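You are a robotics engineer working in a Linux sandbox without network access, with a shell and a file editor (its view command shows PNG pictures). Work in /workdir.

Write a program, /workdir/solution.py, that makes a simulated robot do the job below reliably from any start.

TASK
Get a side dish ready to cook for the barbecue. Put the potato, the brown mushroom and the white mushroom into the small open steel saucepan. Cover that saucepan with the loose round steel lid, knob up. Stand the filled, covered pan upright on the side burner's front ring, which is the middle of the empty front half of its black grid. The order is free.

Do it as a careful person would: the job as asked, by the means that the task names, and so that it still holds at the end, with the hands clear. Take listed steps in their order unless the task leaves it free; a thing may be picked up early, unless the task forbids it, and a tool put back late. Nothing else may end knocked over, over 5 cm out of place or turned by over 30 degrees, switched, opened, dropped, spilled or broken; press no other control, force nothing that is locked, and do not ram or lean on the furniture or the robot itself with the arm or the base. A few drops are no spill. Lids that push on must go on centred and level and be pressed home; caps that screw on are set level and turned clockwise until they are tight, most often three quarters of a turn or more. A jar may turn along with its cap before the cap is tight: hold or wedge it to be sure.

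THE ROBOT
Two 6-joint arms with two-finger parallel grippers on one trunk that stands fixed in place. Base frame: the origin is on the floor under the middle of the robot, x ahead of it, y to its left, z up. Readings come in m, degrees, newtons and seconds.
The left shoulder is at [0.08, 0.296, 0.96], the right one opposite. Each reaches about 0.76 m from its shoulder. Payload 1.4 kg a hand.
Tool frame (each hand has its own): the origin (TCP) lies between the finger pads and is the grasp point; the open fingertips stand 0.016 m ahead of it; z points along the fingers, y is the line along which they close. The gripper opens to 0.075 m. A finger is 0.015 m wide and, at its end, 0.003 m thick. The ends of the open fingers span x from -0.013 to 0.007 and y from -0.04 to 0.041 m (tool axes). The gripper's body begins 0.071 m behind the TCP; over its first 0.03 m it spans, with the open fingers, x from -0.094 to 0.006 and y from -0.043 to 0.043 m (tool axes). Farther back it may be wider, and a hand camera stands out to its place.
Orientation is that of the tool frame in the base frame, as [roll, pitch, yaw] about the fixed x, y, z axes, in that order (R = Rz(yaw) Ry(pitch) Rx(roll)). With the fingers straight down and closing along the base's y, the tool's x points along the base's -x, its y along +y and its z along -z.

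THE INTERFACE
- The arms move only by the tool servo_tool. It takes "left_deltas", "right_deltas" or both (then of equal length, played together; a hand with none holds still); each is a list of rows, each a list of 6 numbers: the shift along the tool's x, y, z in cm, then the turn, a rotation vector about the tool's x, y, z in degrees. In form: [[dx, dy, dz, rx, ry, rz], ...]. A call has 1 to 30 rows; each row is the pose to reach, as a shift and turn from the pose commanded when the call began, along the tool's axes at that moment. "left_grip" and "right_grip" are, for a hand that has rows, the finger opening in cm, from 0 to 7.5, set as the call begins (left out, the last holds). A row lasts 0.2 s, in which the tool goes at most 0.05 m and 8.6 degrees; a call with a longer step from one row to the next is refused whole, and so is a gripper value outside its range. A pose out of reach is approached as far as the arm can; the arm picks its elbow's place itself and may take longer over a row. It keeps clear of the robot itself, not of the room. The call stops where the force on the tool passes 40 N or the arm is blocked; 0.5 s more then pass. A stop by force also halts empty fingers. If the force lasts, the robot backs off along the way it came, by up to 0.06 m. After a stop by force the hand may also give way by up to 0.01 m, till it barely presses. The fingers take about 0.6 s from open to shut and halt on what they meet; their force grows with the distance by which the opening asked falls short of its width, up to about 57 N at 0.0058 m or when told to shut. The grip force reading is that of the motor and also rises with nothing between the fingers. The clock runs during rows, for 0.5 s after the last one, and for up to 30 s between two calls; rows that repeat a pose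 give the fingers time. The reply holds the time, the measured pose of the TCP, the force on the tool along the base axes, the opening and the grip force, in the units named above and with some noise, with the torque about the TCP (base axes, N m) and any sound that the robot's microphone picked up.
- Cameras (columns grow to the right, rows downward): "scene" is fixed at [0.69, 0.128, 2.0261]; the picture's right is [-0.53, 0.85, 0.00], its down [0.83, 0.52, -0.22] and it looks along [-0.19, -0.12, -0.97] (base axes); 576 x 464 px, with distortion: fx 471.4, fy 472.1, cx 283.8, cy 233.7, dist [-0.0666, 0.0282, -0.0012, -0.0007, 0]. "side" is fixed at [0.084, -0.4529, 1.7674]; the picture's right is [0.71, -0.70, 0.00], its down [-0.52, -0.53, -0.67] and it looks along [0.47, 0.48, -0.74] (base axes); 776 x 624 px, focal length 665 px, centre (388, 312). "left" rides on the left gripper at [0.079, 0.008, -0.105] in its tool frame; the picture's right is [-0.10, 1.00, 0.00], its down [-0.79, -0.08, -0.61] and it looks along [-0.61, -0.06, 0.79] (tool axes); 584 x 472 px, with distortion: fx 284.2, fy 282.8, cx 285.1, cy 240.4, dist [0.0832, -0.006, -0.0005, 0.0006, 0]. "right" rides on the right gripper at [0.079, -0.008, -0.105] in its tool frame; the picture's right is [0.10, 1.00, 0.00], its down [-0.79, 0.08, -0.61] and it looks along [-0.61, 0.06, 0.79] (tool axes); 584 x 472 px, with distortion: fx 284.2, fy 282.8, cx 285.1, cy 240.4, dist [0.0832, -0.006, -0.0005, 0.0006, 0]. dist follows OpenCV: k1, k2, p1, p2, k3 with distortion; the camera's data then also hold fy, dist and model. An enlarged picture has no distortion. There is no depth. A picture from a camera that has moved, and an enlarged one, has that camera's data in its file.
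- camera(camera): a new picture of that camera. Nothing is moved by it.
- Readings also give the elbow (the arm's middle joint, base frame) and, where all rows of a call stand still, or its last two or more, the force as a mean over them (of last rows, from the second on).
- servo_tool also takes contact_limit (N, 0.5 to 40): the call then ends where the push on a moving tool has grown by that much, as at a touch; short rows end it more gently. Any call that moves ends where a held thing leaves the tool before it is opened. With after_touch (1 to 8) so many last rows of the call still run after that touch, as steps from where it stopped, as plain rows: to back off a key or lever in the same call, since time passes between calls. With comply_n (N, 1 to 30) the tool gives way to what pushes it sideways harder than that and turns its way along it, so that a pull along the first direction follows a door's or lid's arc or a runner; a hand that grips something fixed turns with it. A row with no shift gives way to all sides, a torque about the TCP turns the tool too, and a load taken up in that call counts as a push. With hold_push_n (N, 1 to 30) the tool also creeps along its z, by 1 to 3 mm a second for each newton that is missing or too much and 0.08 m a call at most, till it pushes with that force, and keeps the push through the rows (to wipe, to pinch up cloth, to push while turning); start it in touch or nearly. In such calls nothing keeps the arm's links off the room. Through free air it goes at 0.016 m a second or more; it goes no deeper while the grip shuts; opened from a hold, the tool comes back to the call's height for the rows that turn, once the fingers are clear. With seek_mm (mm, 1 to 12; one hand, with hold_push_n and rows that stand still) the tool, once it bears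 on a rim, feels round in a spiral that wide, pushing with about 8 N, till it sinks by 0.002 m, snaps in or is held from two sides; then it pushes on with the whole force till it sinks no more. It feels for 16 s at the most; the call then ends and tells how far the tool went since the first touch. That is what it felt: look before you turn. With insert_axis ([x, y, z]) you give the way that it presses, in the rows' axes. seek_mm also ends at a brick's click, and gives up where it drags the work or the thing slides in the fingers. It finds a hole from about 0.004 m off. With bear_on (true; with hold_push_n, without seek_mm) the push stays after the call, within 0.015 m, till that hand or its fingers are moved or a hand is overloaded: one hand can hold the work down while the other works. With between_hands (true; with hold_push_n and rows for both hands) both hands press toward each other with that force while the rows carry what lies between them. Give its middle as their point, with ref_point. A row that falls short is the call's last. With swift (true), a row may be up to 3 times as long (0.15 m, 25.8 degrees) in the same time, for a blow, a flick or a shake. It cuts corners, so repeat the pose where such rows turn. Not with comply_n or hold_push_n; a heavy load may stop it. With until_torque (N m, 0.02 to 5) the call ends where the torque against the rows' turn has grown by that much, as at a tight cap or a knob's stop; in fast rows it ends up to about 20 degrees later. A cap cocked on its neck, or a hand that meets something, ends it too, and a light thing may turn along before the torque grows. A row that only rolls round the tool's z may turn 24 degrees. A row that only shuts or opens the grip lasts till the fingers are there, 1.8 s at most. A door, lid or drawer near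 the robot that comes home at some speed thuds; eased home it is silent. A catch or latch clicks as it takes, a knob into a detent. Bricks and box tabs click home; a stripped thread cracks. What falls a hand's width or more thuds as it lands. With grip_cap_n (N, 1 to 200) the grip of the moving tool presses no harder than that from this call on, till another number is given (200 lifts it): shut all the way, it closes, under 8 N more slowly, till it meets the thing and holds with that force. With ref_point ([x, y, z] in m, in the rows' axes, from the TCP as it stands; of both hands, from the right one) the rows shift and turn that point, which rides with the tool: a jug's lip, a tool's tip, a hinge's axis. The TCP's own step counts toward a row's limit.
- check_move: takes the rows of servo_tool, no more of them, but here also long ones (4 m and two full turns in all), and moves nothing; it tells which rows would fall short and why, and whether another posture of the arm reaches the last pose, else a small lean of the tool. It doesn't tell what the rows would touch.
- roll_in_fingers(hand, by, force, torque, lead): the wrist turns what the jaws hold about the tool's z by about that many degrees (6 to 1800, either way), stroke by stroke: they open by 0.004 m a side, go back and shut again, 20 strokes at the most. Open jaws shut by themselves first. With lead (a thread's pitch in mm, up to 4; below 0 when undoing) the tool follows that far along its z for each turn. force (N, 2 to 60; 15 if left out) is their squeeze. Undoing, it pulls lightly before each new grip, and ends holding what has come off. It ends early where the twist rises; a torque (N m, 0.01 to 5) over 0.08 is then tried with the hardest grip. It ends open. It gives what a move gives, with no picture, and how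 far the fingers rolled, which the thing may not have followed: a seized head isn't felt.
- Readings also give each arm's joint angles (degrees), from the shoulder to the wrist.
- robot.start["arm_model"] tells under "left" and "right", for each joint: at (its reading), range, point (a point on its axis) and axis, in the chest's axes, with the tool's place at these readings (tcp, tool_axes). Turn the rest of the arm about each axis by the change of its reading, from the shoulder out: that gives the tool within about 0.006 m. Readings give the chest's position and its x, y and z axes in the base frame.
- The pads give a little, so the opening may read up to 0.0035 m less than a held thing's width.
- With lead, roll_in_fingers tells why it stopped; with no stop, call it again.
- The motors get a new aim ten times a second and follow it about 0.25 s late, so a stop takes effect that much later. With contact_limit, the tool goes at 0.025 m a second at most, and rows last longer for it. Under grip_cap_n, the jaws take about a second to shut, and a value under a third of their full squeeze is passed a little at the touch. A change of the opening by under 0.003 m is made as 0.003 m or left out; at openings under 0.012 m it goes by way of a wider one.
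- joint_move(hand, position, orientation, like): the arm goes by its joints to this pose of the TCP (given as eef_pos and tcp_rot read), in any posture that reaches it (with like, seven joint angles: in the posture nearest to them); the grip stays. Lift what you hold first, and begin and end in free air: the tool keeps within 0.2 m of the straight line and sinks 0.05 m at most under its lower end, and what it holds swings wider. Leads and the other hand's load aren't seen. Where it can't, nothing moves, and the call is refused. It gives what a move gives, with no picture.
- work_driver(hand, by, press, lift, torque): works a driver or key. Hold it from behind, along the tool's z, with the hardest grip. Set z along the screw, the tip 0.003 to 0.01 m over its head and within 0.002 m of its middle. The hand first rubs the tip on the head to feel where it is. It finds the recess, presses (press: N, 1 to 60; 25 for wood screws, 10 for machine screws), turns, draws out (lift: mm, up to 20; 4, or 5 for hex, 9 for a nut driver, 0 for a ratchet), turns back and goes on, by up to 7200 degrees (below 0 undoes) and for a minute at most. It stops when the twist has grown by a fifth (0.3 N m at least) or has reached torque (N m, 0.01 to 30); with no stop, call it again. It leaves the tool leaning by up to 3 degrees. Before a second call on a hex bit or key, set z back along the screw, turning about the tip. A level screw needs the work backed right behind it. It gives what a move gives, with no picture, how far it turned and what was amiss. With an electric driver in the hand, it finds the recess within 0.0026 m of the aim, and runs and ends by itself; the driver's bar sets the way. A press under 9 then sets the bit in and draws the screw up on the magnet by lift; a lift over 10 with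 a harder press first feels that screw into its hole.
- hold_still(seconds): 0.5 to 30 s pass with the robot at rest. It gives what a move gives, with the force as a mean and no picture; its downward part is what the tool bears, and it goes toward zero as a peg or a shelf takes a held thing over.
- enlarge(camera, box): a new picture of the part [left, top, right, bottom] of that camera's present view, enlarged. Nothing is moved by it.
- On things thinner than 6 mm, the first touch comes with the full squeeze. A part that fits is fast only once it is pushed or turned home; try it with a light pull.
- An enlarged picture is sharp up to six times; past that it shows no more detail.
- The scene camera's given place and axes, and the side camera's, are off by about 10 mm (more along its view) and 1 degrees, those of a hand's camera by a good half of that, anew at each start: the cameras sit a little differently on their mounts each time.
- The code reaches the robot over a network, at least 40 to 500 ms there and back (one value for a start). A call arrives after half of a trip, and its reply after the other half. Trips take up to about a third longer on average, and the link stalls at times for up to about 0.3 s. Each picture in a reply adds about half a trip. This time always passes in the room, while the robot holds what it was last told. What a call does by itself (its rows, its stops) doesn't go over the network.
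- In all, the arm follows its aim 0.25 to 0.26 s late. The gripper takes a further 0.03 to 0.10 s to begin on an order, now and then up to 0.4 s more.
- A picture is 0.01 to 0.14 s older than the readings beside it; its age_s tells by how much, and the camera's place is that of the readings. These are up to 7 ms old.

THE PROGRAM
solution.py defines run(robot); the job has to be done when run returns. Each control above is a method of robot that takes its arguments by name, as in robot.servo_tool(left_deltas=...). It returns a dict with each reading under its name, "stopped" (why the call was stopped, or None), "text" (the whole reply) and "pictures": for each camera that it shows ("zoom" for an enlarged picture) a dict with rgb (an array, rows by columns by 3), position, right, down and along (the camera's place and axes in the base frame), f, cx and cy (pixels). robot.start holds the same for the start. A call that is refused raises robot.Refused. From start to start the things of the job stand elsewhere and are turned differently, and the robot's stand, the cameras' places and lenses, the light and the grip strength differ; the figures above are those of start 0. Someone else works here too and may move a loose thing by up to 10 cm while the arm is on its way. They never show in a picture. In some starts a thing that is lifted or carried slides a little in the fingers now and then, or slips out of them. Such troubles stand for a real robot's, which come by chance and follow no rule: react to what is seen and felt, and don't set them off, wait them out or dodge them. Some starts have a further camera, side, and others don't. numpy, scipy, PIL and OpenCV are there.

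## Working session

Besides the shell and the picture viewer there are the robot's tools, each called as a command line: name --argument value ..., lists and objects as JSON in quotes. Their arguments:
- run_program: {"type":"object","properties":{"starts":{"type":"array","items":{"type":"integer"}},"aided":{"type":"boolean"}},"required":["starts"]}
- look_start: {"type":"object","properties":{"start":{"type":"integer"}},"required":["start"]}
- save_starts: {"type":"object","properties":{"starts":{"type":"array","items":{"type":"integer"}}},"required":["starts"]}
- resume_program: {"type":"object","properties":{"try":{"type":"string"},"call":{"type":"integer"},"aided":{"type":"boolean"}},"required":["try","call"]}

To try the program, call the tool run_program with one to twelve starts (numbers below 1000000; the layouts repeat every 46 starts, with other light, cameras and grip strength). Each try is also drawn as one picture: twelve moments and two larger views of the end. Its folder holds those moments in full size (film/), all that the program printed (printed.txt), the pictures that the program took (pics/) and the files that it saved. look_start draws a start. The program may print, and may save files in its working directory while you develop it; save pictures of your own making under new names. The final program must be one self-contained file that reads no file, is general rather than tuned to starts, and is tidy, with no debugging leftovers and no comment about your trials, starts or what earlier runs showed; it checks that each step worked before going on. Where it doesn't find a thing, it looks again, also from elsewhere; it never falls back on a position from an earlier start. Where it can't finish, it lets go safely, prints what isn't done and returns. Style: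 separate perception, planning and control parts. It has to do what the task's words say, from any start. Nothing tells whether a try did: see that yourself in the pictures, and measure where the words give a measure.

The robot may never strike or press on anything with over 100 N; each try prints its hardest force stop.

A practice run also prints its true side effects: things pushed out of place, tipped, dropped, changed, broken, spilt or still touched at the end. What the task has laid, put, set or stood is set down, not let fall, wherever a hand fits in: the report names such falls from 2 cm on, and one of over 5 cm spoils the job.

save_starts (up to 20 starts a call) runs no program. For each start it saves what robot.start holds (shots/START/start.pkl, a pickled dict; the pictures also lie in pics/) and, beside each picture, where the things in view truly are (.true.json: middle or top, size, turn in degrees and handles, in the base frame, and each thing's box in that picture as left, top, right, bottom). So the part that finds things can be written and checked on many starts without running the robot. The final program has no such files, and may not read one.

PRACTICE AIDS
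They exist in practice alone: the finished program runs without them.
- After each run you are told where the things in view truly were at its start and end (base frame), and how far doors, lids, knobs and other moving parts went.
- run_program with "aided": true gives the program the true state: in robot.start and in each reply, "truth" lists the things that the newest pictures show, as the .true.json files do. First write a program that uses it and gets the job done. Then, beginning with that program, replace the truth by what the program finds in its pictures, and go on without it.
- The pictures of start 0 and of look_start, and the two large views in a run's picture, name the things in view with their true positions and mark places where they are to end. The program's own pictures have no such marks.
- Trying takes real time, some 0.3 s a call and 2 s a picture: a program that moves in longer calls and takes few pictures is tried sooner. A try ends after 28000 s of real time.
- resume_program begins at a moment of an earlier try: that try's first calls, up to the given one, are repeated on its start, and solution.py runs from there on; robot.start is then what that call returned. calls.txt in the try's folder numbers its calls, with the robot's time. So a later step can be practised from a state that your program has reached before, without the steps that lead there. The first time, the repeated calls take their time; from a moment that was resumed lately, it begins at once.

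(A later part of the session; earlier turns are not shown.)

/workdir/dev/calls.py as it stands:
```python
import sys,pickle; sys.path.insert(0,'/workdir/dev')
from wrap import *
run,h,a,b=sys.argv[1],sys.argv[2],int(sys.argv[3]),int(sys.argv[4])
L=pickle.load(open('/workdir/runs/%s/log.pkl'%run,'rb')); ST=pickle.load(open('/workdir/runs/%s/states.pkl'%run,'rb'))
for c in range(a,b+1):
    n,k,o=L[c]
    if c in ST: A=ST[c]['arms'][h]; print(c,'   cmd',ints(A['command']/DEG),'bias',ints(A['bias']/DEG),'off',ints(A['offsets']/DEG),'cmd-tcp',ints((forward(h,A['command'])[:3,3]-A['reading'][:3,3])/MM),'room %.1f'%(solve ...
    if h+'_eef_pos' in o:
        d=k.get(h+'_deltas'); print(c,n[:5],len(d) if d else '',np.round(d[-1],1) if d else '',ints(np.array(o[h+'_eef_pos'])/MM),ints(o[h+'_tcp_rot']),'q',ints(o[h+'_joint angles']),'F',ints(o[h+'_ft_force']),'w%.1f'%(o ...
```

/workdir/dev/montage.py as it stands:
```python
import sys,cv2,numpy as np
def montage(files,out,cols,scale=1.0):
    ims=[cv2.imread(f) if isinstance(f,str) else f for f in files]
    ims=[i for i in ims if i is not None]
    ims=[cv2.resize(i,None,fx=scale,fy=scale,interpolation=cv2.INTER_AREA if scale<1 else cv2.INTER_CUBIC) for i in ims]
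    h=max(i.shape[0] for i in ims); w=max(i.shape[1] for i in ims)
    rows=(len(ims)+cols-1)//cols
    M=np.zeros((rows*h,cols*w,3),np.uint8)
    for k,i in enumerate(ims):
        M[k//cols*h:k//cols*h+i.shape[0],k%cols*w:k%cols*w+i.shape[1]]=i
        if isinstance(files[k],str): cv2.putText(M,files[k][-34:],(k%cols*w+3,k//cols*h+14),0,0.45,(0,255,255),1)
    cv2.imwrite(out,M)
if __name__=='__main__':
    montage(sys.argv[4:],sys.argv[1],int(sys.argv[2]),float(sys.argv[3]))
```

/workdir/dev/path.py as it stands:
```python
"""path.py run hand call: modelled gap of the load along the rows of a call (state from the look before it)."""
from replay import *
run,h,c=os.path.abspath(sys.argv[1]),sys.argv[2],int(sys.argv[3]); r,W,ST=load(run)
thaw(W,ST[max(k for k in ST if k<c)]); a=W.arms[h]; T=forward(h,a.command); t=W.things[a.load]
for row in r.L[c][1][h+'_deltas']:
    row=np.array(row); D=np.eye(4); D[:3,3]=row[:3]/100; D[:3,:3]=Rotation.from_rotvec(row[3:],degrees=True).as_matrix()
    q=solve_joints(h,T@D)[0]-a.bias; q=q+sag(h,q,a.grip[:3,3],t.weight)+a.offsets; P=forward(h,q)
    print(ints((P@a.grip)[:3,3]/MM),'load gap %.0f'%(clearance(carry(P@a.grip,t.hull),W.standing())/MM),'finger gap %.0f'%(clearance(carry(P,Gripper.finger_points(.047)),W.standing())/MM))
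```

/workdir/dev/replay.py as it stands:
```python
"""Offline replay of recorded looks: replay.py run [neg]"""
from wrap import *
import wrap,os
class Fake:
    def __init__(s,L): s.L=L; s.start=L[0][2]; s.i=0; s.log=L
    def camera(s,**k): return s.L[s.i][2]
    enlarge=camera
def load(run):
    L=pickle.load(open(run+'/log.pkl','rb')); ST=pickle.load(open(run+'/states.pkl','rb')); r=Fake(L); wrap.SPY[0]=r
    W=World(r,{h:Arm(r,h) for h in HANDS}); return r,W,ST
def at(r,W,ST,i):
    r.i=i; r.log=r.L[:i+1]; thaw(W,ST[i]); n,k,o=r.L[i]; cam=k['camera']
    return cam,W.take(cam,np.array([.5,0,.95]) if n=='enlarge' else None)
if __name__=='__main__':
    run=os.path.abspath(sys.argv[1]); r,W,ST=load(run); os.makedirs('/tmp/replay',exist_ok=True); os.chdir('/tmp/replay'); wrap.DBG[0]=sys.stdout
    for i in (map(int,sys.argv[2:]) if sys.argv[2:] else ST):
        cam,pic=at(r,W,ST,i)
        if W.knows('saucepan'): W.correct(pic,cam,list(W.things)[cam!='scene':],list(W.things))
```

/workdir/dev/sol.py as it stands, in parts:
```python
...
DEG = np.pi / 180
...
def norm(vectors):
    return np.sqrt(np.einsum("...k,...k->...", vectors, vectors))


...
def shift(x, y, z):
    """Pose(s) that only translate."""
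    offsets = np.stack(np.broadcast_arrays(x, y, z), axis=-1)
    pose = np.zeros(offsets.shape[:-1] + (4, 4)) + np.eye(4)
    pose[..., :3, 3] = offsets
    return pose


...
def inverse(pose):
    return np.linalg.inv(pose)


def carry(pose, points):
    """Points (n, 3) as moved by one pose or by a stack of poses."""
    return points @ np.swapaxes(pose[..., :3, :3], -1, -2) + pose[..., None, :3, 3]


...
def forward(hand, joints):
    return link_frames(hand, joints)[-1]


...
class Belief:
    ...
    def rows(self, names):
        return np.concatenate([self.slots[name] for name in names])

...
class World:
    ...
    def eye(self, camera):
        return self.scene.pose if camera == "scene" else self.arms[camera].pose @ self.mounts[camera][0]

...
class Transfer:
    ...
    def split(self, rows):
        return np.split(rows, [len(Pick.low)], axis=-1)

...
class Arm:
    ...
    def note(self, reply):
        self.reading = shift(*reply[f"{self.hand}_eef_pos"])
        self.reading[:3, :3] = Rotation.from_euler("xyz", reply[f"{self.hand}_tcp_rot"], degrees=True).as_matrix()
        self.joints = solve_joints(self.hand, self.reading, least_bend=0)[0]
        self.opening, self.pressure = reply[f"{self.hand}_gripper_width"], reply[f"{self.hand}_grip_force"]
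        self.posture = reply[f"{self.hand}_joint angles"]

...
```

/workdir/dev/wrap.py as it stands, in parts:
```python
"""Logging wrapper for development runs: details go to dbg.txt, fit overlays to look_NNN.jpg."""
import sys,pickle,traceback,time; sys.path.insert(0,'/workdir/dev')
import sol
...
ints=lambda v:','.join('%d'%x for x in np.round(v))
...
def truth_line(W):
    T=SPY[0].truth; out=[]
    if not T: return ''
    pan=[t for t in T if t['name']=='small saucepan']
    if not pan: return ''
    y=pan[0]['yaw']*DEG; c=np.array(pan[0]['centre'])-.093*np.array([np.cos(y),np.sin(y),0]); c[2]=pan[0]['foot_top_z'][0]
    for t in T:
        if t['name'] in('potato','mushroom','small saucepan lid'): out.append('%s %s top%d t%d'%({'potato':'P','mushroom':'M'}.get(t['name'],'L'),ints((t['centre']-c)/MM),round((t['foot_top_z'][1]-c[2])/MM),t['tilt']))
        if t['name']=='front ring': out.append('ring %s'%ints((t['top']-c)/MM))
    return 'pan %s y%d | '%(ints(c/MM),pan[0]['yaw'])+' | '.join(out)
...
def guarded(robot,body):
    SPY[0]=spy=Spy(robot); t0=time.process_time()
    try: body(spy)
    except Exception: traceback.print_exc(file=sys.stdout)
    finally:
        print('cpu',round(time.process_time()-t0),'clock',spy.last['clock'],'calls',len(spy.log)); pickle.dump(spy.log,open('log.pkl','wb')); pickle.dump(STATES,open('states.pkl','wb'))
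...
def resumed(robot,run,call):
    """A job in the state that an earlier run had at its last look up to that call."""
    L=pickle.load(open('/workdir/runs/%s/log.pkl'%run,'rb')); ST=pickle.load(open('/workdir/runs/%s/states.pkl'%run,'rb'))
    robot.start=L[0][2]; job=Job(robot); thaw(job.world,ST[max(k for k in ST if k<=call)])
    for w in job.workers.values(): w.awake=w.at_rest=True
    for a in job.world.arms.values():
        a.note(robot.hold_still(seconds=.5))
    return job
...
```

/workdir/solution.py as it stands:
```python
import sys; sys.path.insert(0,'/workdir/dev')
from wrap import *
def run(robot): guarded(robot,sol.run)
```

```bash
cd /workdir && python3 dev/montage.py /tmp/v.png 3 0.8 runs/057_start67/look_241.jpg runs/057_start67/look_243.jpg runs/057_start67/look_245.jpg runs/057_start70/look_224.jpg runs/057_start70/look_227.jpg runs/057_start70/look_229.jpg; python3 dev/calls.py 057_start67 left 241 249; python3 dev/calls.py 057_start70 left 225 233; python3 - <<'E'
import pickle
for r,cs in (('057_start67',range(241,251)),('057_start70',range(225,235))):
    L=pickle.load(open(f'runs/{r}/log.pkl','rb'))
    for i in cs:
        o=L[i][2]
        t=[t for t in o.get('truth',[]) if t['name'] in('small saucepan','small saucepan lid')]
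        print(r,i,L[i][0],o.get('left_gripper_width'),o.get('left_grip_force'),[(x['centre'],x['yaw'],x['tilt']) for x in t])
E
```

```text
241    cmd -29,12,133,-48,-33,63 bias 0,0,-1,1,0,0 off 0,-2,2,1,-1,5 cmd-tcp 2,-2,-1 room 83.6
242 servo 1 [ 0.  0.  0.  0. -0. -0.] 467,14,1003 97,30,32 q 29,12,0,133,-48,57,-64 F -3,2,1 w14.7 51.1 
243    cmd -29,12,133,-48,-33,63 bias 0,0,0,0,0,0 off 0,-2,2,1,-1,5 cmd-tcp 0,-2,-3 room 83.6
244 servo 30 [ 16.5  20.8 -22.8 -56.4  92.2  -7.6] 586,314,1097 95,31,138 q 16,26,0,90,-17,151,-50 F -6,1,-6 w15.0 50.8 
245    cmd -16,25,88,-17,63,55 bias 0,0,0,0,0,0 off 0,-2,2,1,-1,5 cmd-tcp -3,6,21 room 53.3
246 servo 11 [-0.  -0.2  0.5 -1.3  3.5  0.3] 595,316,1088 96,32,142 q 16,30,0,85,-13,154,-47 F -6,2,-9 w15.0 50.9 
247 servo 3 [ 0.4 -1.5  0.3  1.5  0.1  1.7] 597,317,1078 97,31,142 q 16,31,0,85,-12,153,-47 F -6,1,-6 w15.0 50.4 
248 servo 3 [ 0.  -0.2  0.   0.3 -0.1  0.2] 598,316,1077 97,31,142 q 16,31,0,85,-12,153,-47 F -3,0,-6 w15.0 51.1 
249 servo 3 [-0.  -0.  -0.   0.   0.  -0.1] 598,316,1077 97,31,142 q 16,31,0,85,-12,153,-47 F -3,0,-6 w15.0 50.8 
225 servo 3 [-0.1  0.   0.2 -0.1 -0.2  0.1] 476,-130,996 100,25,33 q 46,29,0,108,-37,75,-67 F -3,3,2 w38.7 0.0 
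226 servo 1 [ 0.  0.  0.  0.  0. -0.] 477,-131,998 100,23,33 q 46,29,0,107,-37,75,-69 F -3,3,1 w14.8 51.7 
227    cmd -46,30,107,-36,-15,67 bias 0,0,0,0,0,0 off 0,-2,2,-2,0,-1 cmd-tcp -1,-2,-5 room 106.1
228 servo 30 [ 17.5  17.4 -24.9 -39.   84.7  -8.7] 573,172,1085 99,22,124 q 32,28,0,85,-6,152,-52 F -6,4,-8 w15.1 51.9 
229    cmd -32,27,84,-8,64,58 bias 0,0,0,0,0,0 off 0,-2,2,-2,0,-1 cmd-tcp -4,9,31 room 50.1
230 servo 10 [-1.3  0.5  2.1 -2.4 -6.7 -1.6] 593,179,1092 95,24,119 q 30,29,0,88,-20,147,-60 F -6,3,-6 w15.1 52.2 
231 servo 3 [ 0.2 -1.8  0.3  1.7 -0.6  1.5] 596,180,1081 95,22,119 q 30,30,0,89,-20,146,-61 F 0,0,-4 w15.1 51.7 
232 servo 3 [-0.1 -0.  -0.1  0.1 -0.1 -0.4] 598,179,1077 96,22,118 q 29,30,0,89,-20,145,-60 F 0,0,-4 w15.1 51.9 
233 servo 3 [-0.  -0.  -0.1  0.1  0.  -0.2] 597,178,1076 96,22,118 q 30,30,0,89,-20,145,-60 F 0,0,-6 w15.1 52.1 
057_start67 241 camera None None [([0.479, 0.023, 0.986], -169.0, 0), ([0.567, 0.04, 1.026], -39.0, 0)]
057_start67 242 servo_tool 0.0147 51.1 [([0.479, 0.023, 0.986], -169.0, 0), ([0.567, 0.04, 1.026], -38.0, 0)]
057_start67 243 camera None None [([0.479, 0.023, 0.986], -169.0, 0), ([0.567, 0.04, 1.026], -38.0, 0)]
057_start67 244 servo_tool 0.015 50.8 [([0.556, 0.339, 1.067], -30.0, 32), ([0.438, 0.358, 0.961], 21.0, 17)]
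057_start67 245 enlarge None None [([0.556, 0.339, 1.067], -30.0, 32), ([0.438, 0.358, 0.961], 21.0, 17)]
057_start67 246 servo_tool 0.015 50.9 [([0.564, 0.339, 1.057], -26.0, 31), ([-0.254, 0.344, 0.024], 126.0, 4)]
057_start67 247 servo_tool 0.015 50.4 [([0.565, 0.34, 1.048], -27.0, 30), ([-0.253, 0.35, 0.02], 146.0, 0)]
057_start67 248 servo_tool 0.015 51.1 [([0.565, 0.34, 1.047], -27.0, 30), ([-0.253, 0.35, 0.019], 146.0, 0)]
057_start67 249 servo_tool 0.015 50.8 [([0.566, 0.34, 1.047], -27.0, 30), ([-0.253, 0.35, 0.019], 146.0, 0)]
057_start67 250 enlarge None None [([0.566, 0.34, 1.047], -27.0, 30), ([-0.253, 0.35, 0.019], 146.0, 0)]
057_start70 225 servo_tool 0.0387 0.0 [([0.476, -0.121, 0.986], -167.0, 0), ([0.566, -0.097, 1.026], -139.0, 0)]
057_start70 226 servo_tool 0.0148 51.7 [([0.477, -0.121, 0.987], -167.0, 0), ([0.567, -0.097, 1.026], -139.0, 0)]
057_start70 227 camera None None [([0.477, -0.121, 0.987], -167.0, 0), ([0.567, -0.097, 1.026], -139.0, 0)]
057_start70 228 servo_tool 0.0151 51.9 [([0.552, 0.195, 1.062], -58.0, 20), ([0.542, 0.215, 0.967], -127.0, 0)]
057_start70 229 enlarge None None [([0.552, 0.195, 1.062], -58.0, 20), ([0.542, 0.215, 0.967], -127.0, 0)]
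057_start70 230 servo_tool 0.0151 52.2 [([0.575, 0.204, 1.07], -61.0, 25), ([0.542, 0.215, 0.967], -127.0, 0)]
057_start70 231 servo_tool 0.0151 51.7 [([0.578, 0.206, 1.06], -62.0, 24), ([0.542, 0.215, 0.967], -127.0, 0)]
057_start70 232 servo_tool 0.0151 51.9 [([0.579, 0.205, 1.056], -62.0, 23), ([0.542, 0.213, 0.967], -127.0, 0)]
057_start70 233 servo_tool 0.0151 52.1 [([0.579, 0.205, 1.055], -62.0, 23), ([0.542, 0.213, 0.967], -127.0, 0)]
057_start70 234 enlarge None None [([0.579, 0.205, 1.055], -62.0, 23), ([0.542, 0.213, 0.967], -127.0, 0)]
```

View /tmp/v.png

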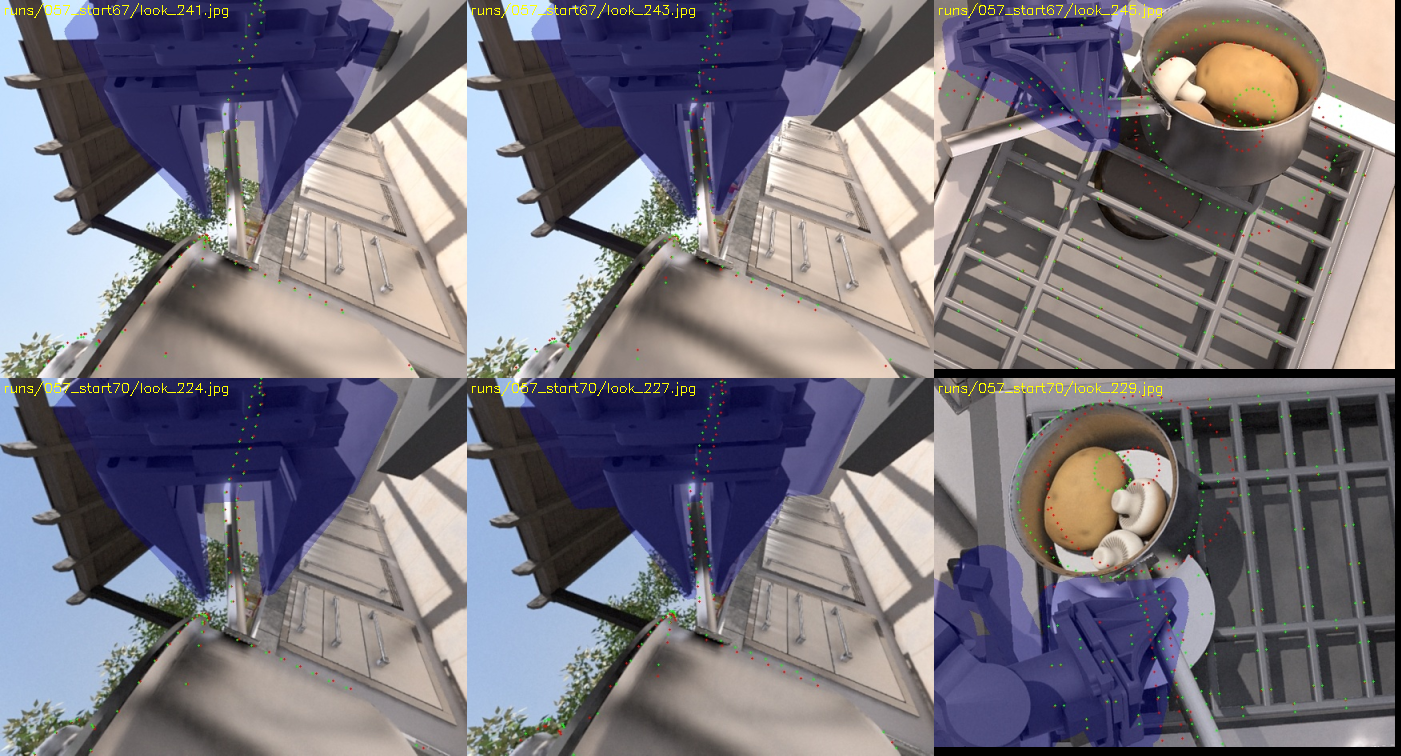

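```bash
cd /workdir && cat > dev/carries.py <<'E'
import sys,pickle,glob,re; sys.path.insert(0,'/workdir/dev')
from sol import *
def rot(o,h): return Rotation.from_euler('xyz',o[h+'_tcp_rot'],degrees=True).as_matrix()
for r in sys.argv[1:]:
    try: L=pickle.load(open(r+'/log.pkl','rb')); D=open(r+'/dbg.txt').read().split('\n')
    except Exception: continue
    ST=pickle.load(open(r+'/states.pkl','rb'))
    for i,l in enumerate(D):
        if 'OnRing' in l and 'PLAN' in l:
            c=int(l.split()[0]); h={'l':'left','r':'right'}[l.split()[2]]; row=D[i+1].split()[2]
            g=[k for k in range(c,len(L)) if L[k][0]=='servo_tool' and L[k][1].get(h+'_grip')==0]
            if not g: continue
            g=g[0]; m=[k for k in range(g+1,len(L)) if L[k][0]=='servo_tool'][0]
            T=lambda k:[t for t in L[k][2].get('truth',[]) if t['name']=='small saucepan']
            if not T(g) or not T(m): continue
            a,b=T(g)[0],T(m)[0]
            dR=rot(L[m][2],h)@rot(L[g][2],h).T; dy=np.degrees(np.arctan2(dR[1,0],dR[0,0]))
            k=min(k for k in ST if k>m); A=ST[k]['arms'][h]; tool=inverse(A['grip'])
            later=[T(k)[0]['tilt'] for k in range(m,min(m+14,len(L))) if T(k)]
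            print(r[5:].replace('start',''),h[0],row,'w%.1f>%.1f f%.0f'%(L[g][2][h+'_gripper_width']*1e3,L[m][2][h+'_gripper_width']*1e3,L[m][2][h+'_grip_force']),'turn %.0f slipyaw %.0f'%(dy,(b['yaw']-a['yaw']-dy+180)%360-180),'tilt',later[0],max(later),'foot',round(b['foot_top_z'][0]*1e3-948),'tcp',np.round(tool[:3,3]*1e3).astype(int),'y',tool[:3,1].round(2),'off',np.round(A['offsets']/DEG).astype(int))
E
python3 dev/carries.py runs/05[457]_*
```

```text
054_11 l -58,82,-116 w14.4>14.4 f59 turn 10 slipyaw 0 tilt 3 3 foot 27 tcp [115   8  92] y [ 0.46 -0.03 -0.89] off [ 1  0  0  3 -2 -1]
054_13 l -63,83,64 w15.6>15.8 f53 turn 89 slipyaw 1 tilt 1 2 foot 37 tcp [104   4  88] y [-0.42 -0.02  0.91] off [-1  0 -1 -2  1  0]
054_2 l -55,78,-115 w15.5>15.1 f52 turn 8 slipyaw 0 tilt 4 4 foot 21 tcp [110   5  89] y [ 0.45 -0.   -0.89] off [ 0 -1  1 -1 -1  4]
054_25 l -53,82,63 w15.8>15.5 f56 turn 91 slipyaw -4 tilt 2 2 foot 35 tcp [106   5  87] y [-0.42 -0.    0.91] off [-1  0  0 -2  1  4]
054_32 l -104,85,-109 w15.1>15.1 f57 turn 34 slipyaw 0 tilt 2 3 foot 46 tcp [113   6  89] y [ 0.4   0.02 -0.92] off [ 1  1 -1  3 -1  1]
054_34 l -55,80,-115 w15.3>15.3 f56 turn 18 slipyaw 1 tilt 1 2 foot 41 tcp [109   5  88] y [ 0.45 -0.01 -0.89] off [ 1  0  0  1  1 -3]
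054_6 l -49,75,-115 w15.1>14.5 f55 turn 2 slipyaw -0 tilt 8 8 foot 11 tcp [112   7  90] y [ 0.46 -0.03 -0.89] off [0 2 0 2 1 1]
055_11 l -62,82,-114 w15.2>15.2 f59 turn 2 slipyaw 1 tilt 3 3 foot 29 tcp [118   5  93] y [ 0.45 -0.03 -0.89] off [ 0 -1  2  3  0  0]
055_13 l -49,78,-112 w15.2>15.2 f53 turn -1 slipyaw -3 tilt 2 2 foot 38 tcp [108   6  88] y [ 0.44 -0.02 -0.9 ] off [ 0 -2  3 -3 -1  1]
055_14 l -59,81,-115 w15.2>15.2 f50 turn 14 slipyaw 0 tilt 3 3 foot 32 tcp [109   4  88] y [ 0.44 -0.02 -0.9 ] off [-1 -2  2  0  1  6]
055_19 l -56,80,-113 w15.1>15.0 f59 turn 7 slipyaw -1 tilt 4 4 foot 22 tcp [116   4  91] y [ 0.44 -0.03 -0.9 ] off [ 2  0  1  2  0 -2]
055_25 l -61,83,65 w14.9>14.9 f56 turn 98 slipyaw 0 tilt 3 3 foot 36 tcp [106   5  87] y [-0.41  0.03  0.91] off [-1  2 -2  0  1  4]
055_26 l -62,80,-117 w15.3>15.6 f51 turn 26 slipyaw -0 tilt 5 5 foot 21 tcp [109   4  88] y [ 0.48  0.03 -0.88] off [ 1  1 -1  3 -2 -2]
055_3 l -53,77,-114 w14.9>14.9 f51 turn 4 slipyaw 0 tilt 4 4 foot 23 tcp [108   9  88] y [ 0.46 -0.03 -0.89] off [-1 -1  1 -2  2  1]
055_5 l -53,81,-114 w15.8>15.8 f60 turn 11 slipyaw -1 tilt 5 5 foot 26 tcp [108   6  89] y [ 0.46  0.01 -0.89] off [-1 -1  1 -3 -1 -2]
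057_61 l -63,84,65 w15.8>15.8 f56 turn 88 slipyaw 0 tilt 1 1 foot 37 tcp [104   5  86] y [-0.44  0.02  0.9 ] off [0 0 0 0 1 1]
057_62 l -62,81,66 w15.5>15.5 f53 turn 88 slipyaw -1 tilt 4 7 foot 33 tcp [110   4  89] y [-0.43  0.04  0.9 ] off [0 0 0 1 0 4]
057_63 l -52,77,-114 w15.2>15.2 f52 turn 6 slipyaw 1 tilt 3 3 foot 29 tcp [109   6  88] y [ 0.45 -0.02 -0.89] off [ 0 -1  1  2  1 -1]
057_64 l -51,78,-112 w15.1>15.5 f54 turn 2 slipyaw 0 tilt 2 2 foot 34 tcp [110   4  88] y [ 0.44 -0.03 -0.9 ] off [ 1  0  1  1  0 -1]
057_66 l -51,78,-113 w15.2>15.2 f59 turn 10 slipyaw 1 tilt 4 4 foot 35 tcp [117   5  93] y [ 0.45 -0.01 -0.89] off [ 0 -1  2  1  3  1]
057_67 l -64,83,64 w14.7>15.0 f51 turn 107 slipyaw 32 tilt 32 34 foot 3 tcp [107   6  87] y [-0.42  0.    0.91] off [ 0 -2  2  1 -1  5]
057_70 l -62,83,64 w14.8>15.1 f52 turn 92 slipyaw 17 tilt 20 25 foot 14 tcp [103   4  86] y [-0.43  0.02  0.9 ] off [ 0 -2  2 -2  0 -1]
057_73 l -63,82,64 w15.8>15.8 f54 turn 84 slipyaw 1 tilt 3 3 foot 25 tcp [107   4  87] y [-0.46 -0.05  0.88] off [ 0 -1  1  2 -3 -2]
057_74 l -63,83,64 w14.7>14.3 f54 turn 86 slipyaw -2 tilt 2 2 foot 39 tcp [106   5  87] y [-0.42  0.05  0.9 ] off [ 0 -2  2 -1  0  3]
057_75 l -59,82,64 w15.6>15.4 f59 turn 95 slipyaw -0 tilt 0 2 foot 41 tcp [106   5  87] y [-0.43 -0.02  0.9 ] off [ 1  1 -1  3  2 -4]
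057_76 l -50,78,-113 w15.1>15.1 f60 turn 4 slipyaw 1 tilt 1 5 foot 37 tcp [109   4  88] y [ 0.44  0.01 -0.9 ] off [-1 -3  2 -3  0  2]
```

```bash
cd /workdir; sed -n '/^class OnRing/,/^class OnCounter/p' src/e_planning.py
```

```text
class OnRing(OnSpot):
    words, LOOSENING = "on the front ring", 32 * MM

    def spot(self):
        return self.world["side burner"].ring


class OnCounter(Place):
```

```bash
cd /workdir && cat > dev/t_split.py <<'E'
import sys,pickle; sys.path.insert(0,'/workdir/dev')
from wrap import *
RUN,CALL,H='057_start67',244,'left'
def P(r):
    T=shift(*(np.array(r[:3])/100)); T[:3,:3]=Rotation.from_rotvec(r[3:],degrees=True).as_matrix(); return T
def body(robot):
    L=pickle.load(open('/workdir/runs/%s/log.pkl'%RUN,'rb')); rows=[P(r) for r in L[CALL][1][H+'_deltas']]; base=np.eye(4)
    for a in range(0,30,3):
        rel=[inverse(base)@T for T in rows[a:a+3]]; base=rows[a+2]
        o=robot.servo_tool(**{H+'_deltas':[[*(100*T[:3,3]),*Rotation.from_matrix(T[:3,:3]).as_rotvec(degrees=True)] for T in rel]})
        t=[t for t in o['truth'] if t['name']=='small saucepan'][0]
        print(a+3,ints(np.array(o[H+'_eef_pos'])*1e3),ints(o[H+'_tcp_rot']),o[H+'_gripper_width'],'yaw',t['yaw'],'rel',round(t['yaw']-o[H+'_tcp_rot'][2]),'tilt',t['tilt'],t['foot_top_z'])
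        robot.camera(camera=H)
def run(robot): guarded(robot,body)
E
cp dev/t_split.py solution.py; grep -n "" runs/057_start67/calls.txt | sed -n 243,247p | cut -c1-100
```

```text
243:243 570.0 s camera
244:244 578.3 s servo_tool
245:245 578.6 s enlarge
246:246 582.9 s servo_tool
247:247 584.3 s servo_tool
```

resume_program --try "057_start67" --call 243 --aided true

```text
start 67: the program ran to its end; ended at 590 s after 20 calls; force stops 0; side effects: saucepan is still touched; picture: runs/058_start67/film.png
truly, at the start (base frame, m): mushroom middle [0.524, 0.153, 0.942], turned -45.0 degrees; small saucepan middle [0.477, 0.022, 0.986], turned -167.0 degrees; mushroom middle [0.602, 0.171, 0.942], turned -45.0 degrees; potato middle [0.592, -0.098, 0.946], turned -45.0 degrees; small saucepan lid middle [0.76, -0.251, 0.939], turned -47.0 degrees; front ring top [0.563, 0.403, 0.948], turned -77.0 degrees; side burner igniter button middle [0.39, 0.389, 0.828], slid to -0.0 (shut 0.0, open 0.005); rear ring knob middle [0.39, 0.325, 0.766], turned to 0.0 degrees (shut 0.0, open 180.0); front ring knob middle [0.362, 0.446, 0.761], turned to 0.0 degrees (shut 0.0, open 180.0); side burner drip tray middle [0.568, 0.415, 0.65], slid to 0.0 (shut 0.0, open 0.36)
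truly, at the end (base frame, m): mushroom middle [0.685, 0.144, 0.946], turned 2.0 degrees; small saucepan middle [0.625, 0.093, 0.989], turned -118.0 degrees; mushroom middle [0.637, 0.148, 0.945], turned -5.0 degrees; potato middle [0.665, 0.197, 0.951], turned 9.0 degrees; small saucepan lid middle [0.668, 0.177, 1.027], turned 14.0 degrees; front ring top [0.563, 0.403, 0.948], turned -77.0 degrees; pan support middle [0.732, 0.452, 0.911], turned -77.0 degrees
truly, parts that move: side burner igniter button slides from 0 (shut) to 5 (open) mm: -0 at the start, -0 to -0 on the way, -0 at the end; rear ring knob turns from 0 (shut) to 180 (open) degrees: 0 at the start, 0 to 0 on the way, 0 at the end; front ring knob turns from 0 (shut) to 180 (open) degrees: 0 at the start, 0 to 0 on the way, 0 at the end; side burner drip tray slides from 0 (shut) to 360 (open) mm: 0 at the start, 0 to 0 on the way, 0 at the end
3 467,14,1004 97,29,32 0.0144 yaw -169.0 rel -201 tilt 0 [0.92, 1.053]
6 468,13,1007 96,28,32 0.0144 yaw -169.0 rel -200 tilt 0 [0.92, 1.054]
5 STOP stopped in row 3 (left hand): the arm was blocked; the commanded pose is now the measured one
9 461,17,1012 101,31,34 0.0147 yaw -169.0 rel -203 tilt 3 [0.919, 1.07]
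12 499,33,1022 106,31,45 0.0144 yaw -162.0 rel -207 tilt 7 [0.916, 1.09]
15 553,86,1013 110,27,65 0.0154 yaw -144.0 rel -209 tilt 3 [0.919, 1.071]
18 581,102,1014 110,26,75 0.0154 yaw -134.0 rel -209 tilt 4 [0.918, 1.074]
13 STOP stopped in row 3 (left hand): the arm was blocked; the commanded pose is now the measured one
21 600,91,1019 109,30,79 0.0154 yaw -127.0 rel -206 tilt 6 [0.917, 1.085]
24 613,93,1013 109,28,88 0.0154 yaw -122.0 rel -210 tilt 4 [0.917, 1.077]
17 STOP stopped in row 3 (left hand): the arm was blocked; the commanded pose is now the measured one
27 624,80,1012 107,28,88 0.0154 yaw -118.0 rel -206 tilt 3 [0.919, 1.07]
30 622,82,1006 107,26,91 0.0154 yaw -118.0 rel -209 tilt 1 [0.92, 1.059]
cpu 0 clock 589.8 calls 21
```

```bash
cd /workdir && cat > dev/t_replay.py <<'E'
import sys,pickle; sys.path.insert(0,'/workdir/dev')
from wrap import *
RUN,CALL,H='057_start67',244,'left'
def body(robot):
    L=pickle.load(open('/workdir/runs/%s/log.pkl'%RUN,'rb')); o=robot.servo_tool(**L[CALL][1])
    t=[t for t in o['truth'] if t['name']=='small saucepan'][0]
    print(ints(np.array(o[H+'_eef_pos'])*1e3),ints(o[H+'_tcp_rot']),o[H+'_gripper_width'],'yaw',t['yaw'],'tilt',t['tilt'],t['foot_top_z'])
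    robot.camera(camera=H); robot.camera(camera='right')
def run(robot): guarded(robot,body)
E
cp dev/t_replay.py solution.py
```

```text
(no output)
```

resume_program --try "057_start67" --call 243 --aided true

```text
start 67: the program ran to its end; ended at 578 s after 3 calls; force stops 0; side effects: saucepan is still touched; picture: runs/059_start67/film.png
truly, at the start (base frame, m): mushroom middle [0.524, 0.153, 0.942], turned -45.0 degrees; small saucepan middle [0.477, 0.022, 0.986], turned -167.0 degrees; mushroom middle [0.602, 0.171, 0.942], turned -45.0 degrees; potato middle [0.592, -0.098, 0.946], turned -45.0 degrees; small saucepan lid middle [0.76, -0.251, 0.939], turned -47.0 degrees; front ring top [0.563, 0.403, 0.948], turned -77.0 degrees; side burner igniter button middle [0.39, 0.389, 0.828], slid to -0.0 (shut 0.0, open 0.005); rear ring knob middle [0.39, 0.325, 0.766], turned to 0.0 degrees (shut 0.0, open 180.0); front ring knob middle [0.362, 0.446, 0.761], turned to 0.0 degrees (shut 0.0, open 180.0); side burner drip tray middle [0.568, 0.415, 0.65], slid to 0.0 (shut 0.0, open 0.36)
truly, at the end (base frame, m): mushroom middle [0.536, 0.381, 1.023], turned -59.0 degrees; small saucepan middle [0.56, 0.336, 1.06], turned -30.0 degrees; mushroom middle [0.507, 0.358, 1.001], turned 167.0 degrees; potato middle [0.464, 0.4, 1.007], turned 96.0 degrees; small saucepan lid middle [0.545, 0.41, 0.973], turned 129.0 degrees; front ring top [0.563, 0.403, 0.948], turned -77.0 degrees; pan support middle [0.732, 0.452, 0.911], turned -77.0 degrees; medium saucepan lid middle [0.846, 0.469, 1.058], turned 123.0 degrees; medium saucepan middle [0.796, 0.545, 1.016], turned 123.0 degrees
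truly, parts that move: side burner igniter button slides from 0 (shut) to 5 (open) mm: -0 at the start, -0 to -0 on the way, -0 at the end; rear ring knob turns from 0 (shut) to 180 (open) degrees: 0 at the start, 0 to 0 on the way, 0 at the end; front ring knob turns from 0 (shut) to 180 (open) degrees: 0 at the start, 0 to 0 on the way, 0 at the end; side burner drip tray slides from 0 (shut) to 360 (open) mm: 0 at the start, 0 to 0 on the way, 0 at the end
589,313,1087 96,32,138 0.0147 yaw -30.0 tilt 32 [0.945, 1.175]
cpu 0 clock 577.0 calls 4
```

```bash
cd /workdir && ls runs/059_start67/film runs/059_start67/pics | tr '\n' ' '; python3 - <<'E'
import cv2,glob,numpy as np
F=sorted(glob.glob('runs/059_start67/film/*'))
ims=[cv2.imread(f) for f in F][:12]
print(ims[0].shape)
cv2.imwrite('/tmp/v.png',np.vstack([np.hstack([cv2.resize(i,None,fx=.62,fy=.62) for i in ims[k:k+4]]) for k in (0,4,8)]))
E
```

```text
runs/059_start67/film: 00_570s.png 01_570s.png 02_570s.png 03_570s.png 04_570s.png 05_570s.png 06_578s.png 07_578s.png 08_578s.png 09_578s.png 10_578s.png 11_578s.png  runs/059_start67/pics: 281_left.json 281_left.png 283_left.json 283_left.png 284_right.json 284_right.png (400, 640, 3)
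```

View /tmp/v.png

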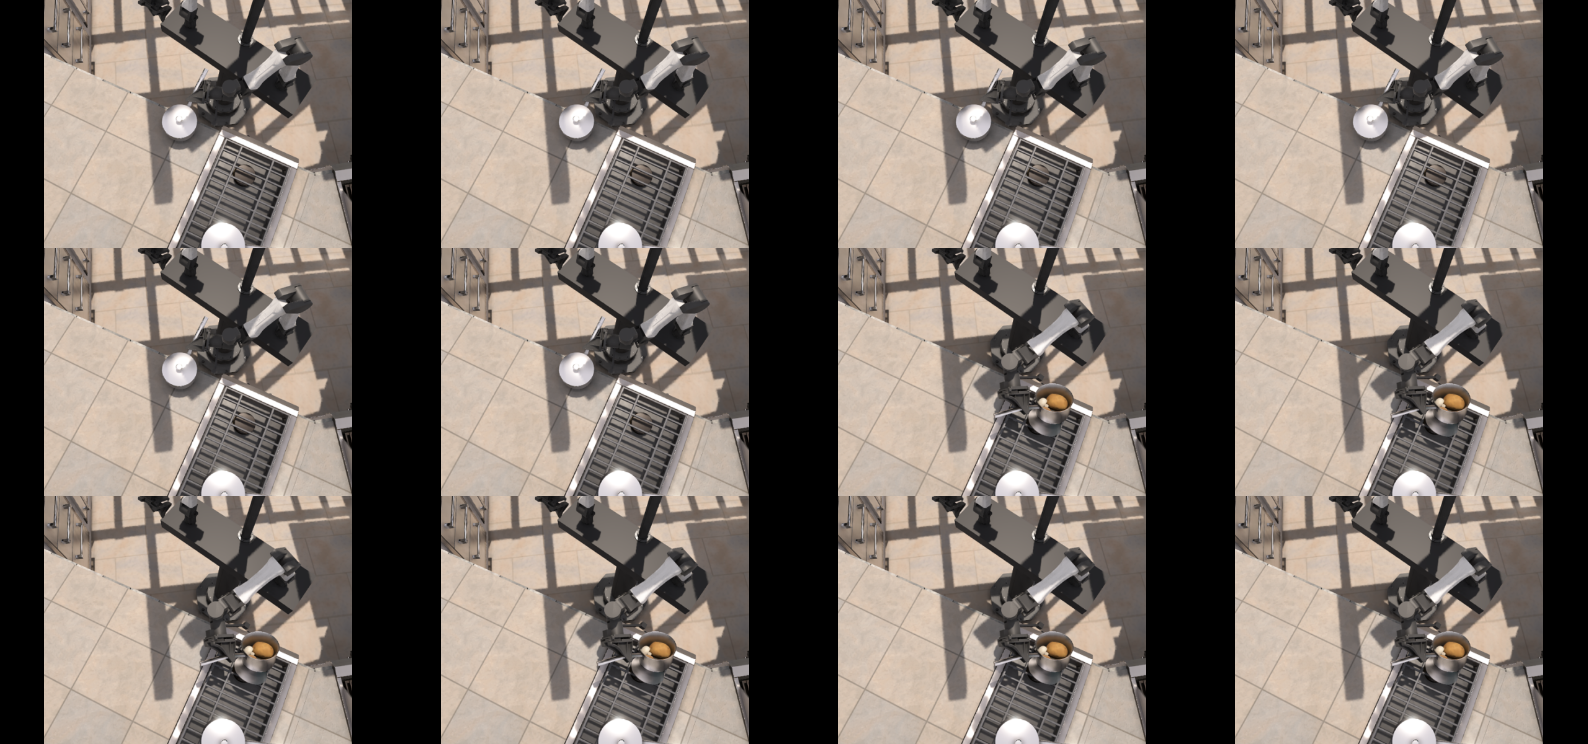

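```bash
cd /workdir && python3 - <<'E'
import cv2,glob,numpy as np
R='runs/059_start67/pics/'
a,b=[cv2.imread(R+f)[::-1,::-1] for f in('281_left.png','283_left.png')]
z=cv2.imread(sorted(glob.glob('runs/057_start67/pics/28[2-5]_zoom.png'))[0])
c=lambda i:cv2.resize(i[20:380,150:440],None,fx=1.8,fy=1.8,interpolation=cv2.INTER_CUBIC)
cv2.imwrite('/tmp/v.png',np.hstack([c(a),c(b),cv2.resize(z,(648,648))]))
E
```

```text
(no output)
```

View /tmp/v.png

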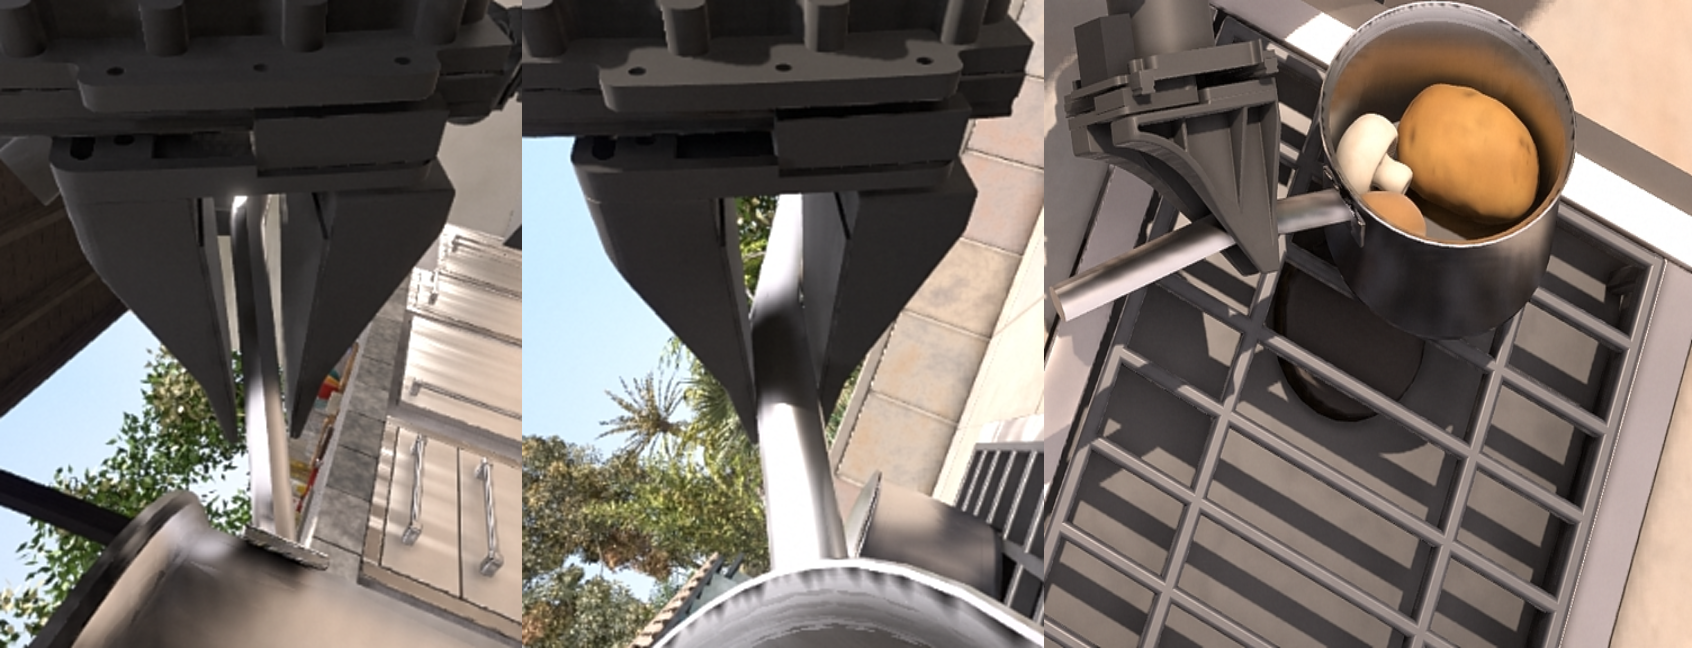

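```bash
cd /workdir && cat > dev/slides.py <<'E'
import sys,pickle; sys.path.insert(0,'/workdir/dev')
from sol import *
def pose(o,h):
    T=shift(*o[h+'_eef_pos']); T[:3,:3]=Rotation.from_euler('xyz',o[h+'_tcp_rot'],degrees=True).as_matrix(); return T
for r in sys.argv[1:]:
    L=pickle.load(open(r+'/log.pkl','rb')); ST=pickle.load(open(r+'/states.pkl','rb')); out={}
    for k in sorted(ST):
        for h,A in ST[k]['arms'].items():
            if A['load']:
                T=forward(h,A['joints']+A['offsets']); est=(T@A['grip'])[:3,3]
                nm={'lid':'small saucepan lid','saucepan':'small saucepan','potato':'potato'}.get(A['load'],'mushroom')
                c=[t for t in L[k][2].get('truth',[]) if t['name']==nm]
                if c:
                    t=min(c,key=lambda t:norm(np.array(t['centre'])-est)); out.setdefault(A['load'],[]).append((t['tilt'],carry(inverse(T),np.array([t['centre']]))[0]*1e3))
    s=''
    for n,v in out.items():
        if n!='saucepan':
            tl=np.array([x[0] for x in v]); p=np.array([x[1] for x in v])
            s+=' | %s t%d>%d>%d d%s'%(n[0].upper(),tl[0],tl[min(1,len(tl)-1)],tl[-1],','.join('%d'%x for x in (p[-1]-p[0])))
    print(r[5:].replace('start',''),s)
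E
python3 dev/slides.py runs/057_* runs/055_*
```

```text
057_58  | P t0>37>17 d39,18,-59
057_61  | P t0>12>9 d3,3,7 | W t1>15>12 d-1,0,0 | B t0>9>42 d3,0,-4 | L t0>1>1 d7,0,-6
057_62  | P t0>21>6 d1,2,1 | W t0>12>7 d-2,1,0 | B t0>6>4 d5,3,-17 | L t0>1>1 d0,0,-2
057_63  | P t0>9>17 d1,6,-10 | B t0>38>36 d-3,1,-6 | W t0>31>14 d9,0,-7 | L t0>1>1 d2,0,-1
057_64  | P t0>50>32 d1,-1,-1 | W t0>15>14 d1,-3,-1 | B t0>4>5 d5,0,-10 | L t0>1>1 d-8,0,-2
057_66  | P t0>31>23 d12,-7,-1 | B t0>12>7 d7,2,-15 | W t0>13>7 d1,-1,-1 | L t0>1>1 d-4,7,6
057_67  | P t0>6>18 d-4,3,0 | B t0>34>28 d0,-3,-4 | W t0>8>3 d0,-3,0 | L t0>4>1 d4,2,-1
057_70  | P t10>23>21 d1,5,-2 | B t0>6>26 d2,0,-4 | W t0>25>19 d-3,-2,-2 | L t0>0>3 d0,1,0
057_73  | P t0>35>11 d0,-12,3 | B t0>15>14 d-4,-3,-4 | W t0>16>4 d-3,-7,0 | L t0>1>1 d0,2,-1
057_74  | P t0>29>17 d0,0,-6 | B t0>36>37 d-2,1,-6 | W t1>14>18 d1,-2,-1 | L t0>0>1 d2,-5,-1
057_75  | P t0>15>15 d-3,2,1 | W t0>11>12 d2,-2,-2 | B t0>19>5 d0,-6,-2 | L t0>0>2 d-3,0,8
057_76  | P t0>19>19 d1,-5,-3 | W t0>12>14 d2,-1,0 | B t0>9>14 d-3,5,2 | L t0>1>2 d-2,-2,-7
055_11  | P t2>46>30 d-7,2,-2 | B t0>10>40 d0,-1,-9 | W t0>20>12 d6,7,-3 | L t0>4>2 d1,2,-4
055_13  | P t0>35>27 d8,8,-4 | B t1>45>43 d-2,-3,0 | W t0>16>14 d0,-2,1 | L t0>1>4 d0,1,-2
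055_14  | P t0>34>37 d-6,-3,-9 | B t0>24>22 d-1,-9,0 | W t0>15>14 d0,0,0 | L t0>4>2 d2,0,-3
055_19  | P t1>26>22 d2,1,-1 | B t1>9>7 d1,4,-10 | W t1>10>4 d-1,-3,-1 | L t0>3>1 d-1,-1,0
055_25  | P t10>14>12 d-4,0,-10 | B t0>8>41 d0,-2,-4 | W t0>10>6 d2,0,-3 | L t0>3>0 d0,2,-1
055_26  | P t0>9>10 d-1,5,3 | B t0>37>25 d-2,0,-5 | W t0>9>15 d-1,-2,-4 | L t0>5>0 d0,4,-5
055_3  | P t0>7>22 d5,8,-2 | W t0>19>3 d-1,-3,-1 | B t0>13>11 d-2,1,-2 | L t0>5>2 d0,0,0
055_5  | P t3>21>29 d5,0,9 | B t0>37>19 d-5,-4,-4 | W t0>19>9 d2,0,1 | L t0>3>1 d0,-1,0
```

```bash
cd /workdir && cat > dev/t_replay.py <<'E'
import sys,pickle; sys.path.insert(0,'/workdir/dev')
from wrap import *
RUN,CALL,H,N='057_start67',244,'left',13
def body(robot):
    L=pickle.load(open('/workdir/runs/%s/log.pkl'%RUN,'rb')); rows=L[CALL][1][H+'_deltas']
    def show(o):
        t=[t for t in o['truth'] if t['name']=='small saucepan'][0]
        print(o['clock'],ints(np.array(o[H+'_eef_pos'])*1e3),ints(o[H+'_tcp_rot']),o[H+'_gripper_width'],'rel',round(t['yaw']-o[H+'_tcp_rot'][2]),'tilt',t['tilt'],t['foot_top_z'])
    show(robot.servo_tool(**{H+'_deltas':rows[:N]}))
    for s in (.5,1,2,4,8): show(robot.hold_still(seconds=s))
    robot.camera(camera=H)
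def run(robot): guarded(robot,body)
E
cp dev/t_replay.py solution.py; python3 dev/path.py runs/057_start67 left 244 | cut -c1-120
```

```text
469,78,763 load gap -77 finger gap 52
474,76,769 load gap -81 finger gap 52
482,73,778 load gap -86 finger gap 51
493,69,791 load gap -75 finger gap 48
507,63,809 load gap -75 finger gap 45
523,57,833 load gap -91 finger gap 51
541,51,865 load gap -64 finger gap 60
556,46,899 load gap -24 finger gap 60
554,47,926 load gap 3 finger gap 60
553,48,953 load gap 30 finger gap 60
568,69,964 load gap 41 finger gap 60
586,98,968 load gap 46 finger gap 60
601,129,973 load gap 51 finger gap 60
612,159,978 load gap 51 finger gap 60
619,190,983 load gap 40 finger gap 60
623,219,989 load gap 43 finger gap 60
624,247,994 load gap 47 finger gap 60
621,274,998 load gap 51 finger gap 60
616,298,1002 load gap 53 finger gap 60
609,320,1004 load gap 55 finger gap 60
599,340,1005 load gap 55 finger gap 60
589,358,1004 load gap 55 finger gap 60
577,373,1002 load gap 54 finger gap 60
565,386,1000 load gap 51 finger gap 60
554,395,997 load gap 49 finger gap 60
545,402,995 load gap 47 finger gap 60
537,406,993 load gap 45 finger gap 60
532,409,991 load gap 43 finger gap 60
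529,411,991 load gap 42 finger gap 60
527,412,990 load gap 42 finger gap 60
```

resume_program --try "057_start67" --call 243 --aided true

```text
start 67: the program ran to its end; ended at 594 s after 7 calls; force stops 0; side effects: saucepan is still touched; picture: runs/060_start67/film.png
truly, at the start (base frame, m): mushroom middle [0.524, 0.153, 0.942], turned -45.0 degrees; small saucepan middle [0.477, 0.022, 0.986], turned -167.0 degrees; mushroom middle [0.602, 0.171, 0.942], turned -45.0 degrees; potato middle [0.592, -0.098, 0.946], turned -45.0 degrees; small saucepan lid middle [0.76, -0.251, 0.939], turned -47.0 degrees; front ring top [0.563, 0.403, 0.948], turned -77.0 degrees; side burner igniter button middle [0.39, 0.389, 0.828], slid to -0.0 (shut 0.0, open 0.005); rear ring knob middle [0.39, 0.325, 0.766], turned to 0.0 degrees (shut 0.0, open 180.0); front ring knob middle [0.362, 0.446, 0.761], turned to 0.0 degrees (shut 0.0, open 180.0); side burner drip tray middle [0.568, 0.415, 0.65], slid to 0.0 (shut 0.0, open 0.36)
truly, at the end (base frame, m): mushroom middle [0.572, 0.128, 0.973], turned 173.0 degrees; small saucepan middle [0.523, 0.085, 1.011], turned -118.0 degrees; mushroom middle [0.535, 0.146, 0.958], turned 66.0 degrees; potato middle [0.578, 0.187, 0.962], turned 3.0 degrees; small saucepan lid middle [0.594, 0.397, 0.967], turned 42.0 degrees; front ring top [0.563, 0.403, 0.948], turned -77.0 degrees
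truly, parts that move: side burner igniter button slides from 0 (shut) to 5 (open) mm: -0 at the start, -0 to -0 on the way, -0 at the end; rear ring knob turns from 0 (shut) to 180 (open) degrees: 0 at the start, 0 to 0 on the way, 0 at the end; front ring knob turns from 0 (shut) to 180 (open) degrees: 0 at the start, 0 to 0 on the way, 0 at the end; side burner drip tray slides from 0 (shut) to 360 (open) mm: 0 at the start, 0 to 0 on the way, 0 at the end
1 STOP stopped in row 13 (left hand): the arm was blocked; the commanded pose is now the measured one
574.1 508,54,1041 105,34,52 0.0147 rel -170 tilt 18 [0.91, 1.112]
575.4 507,53,1041 105,34,52 0.0147 rel -170 tilt 18 [0.91, 1.112]
577.1 507,53,1041 105,34,52 0.0147 rel -170 tilt 18 [0.91, 1.112]
579.9 507,53,1041 105,34,52 0.0147 rel -170 tilt 18 [0.911, 1.112]
584.6 507,53,1041 105,34,52 0.0147 rel -170 tilt 18 [0.911, 1.112]
593.4 507,53,1040 105,34,52 0.0147 rel -170 tilt 18 [0.911, 1.112]
cpu 0 clock 593.4 calls 8
```

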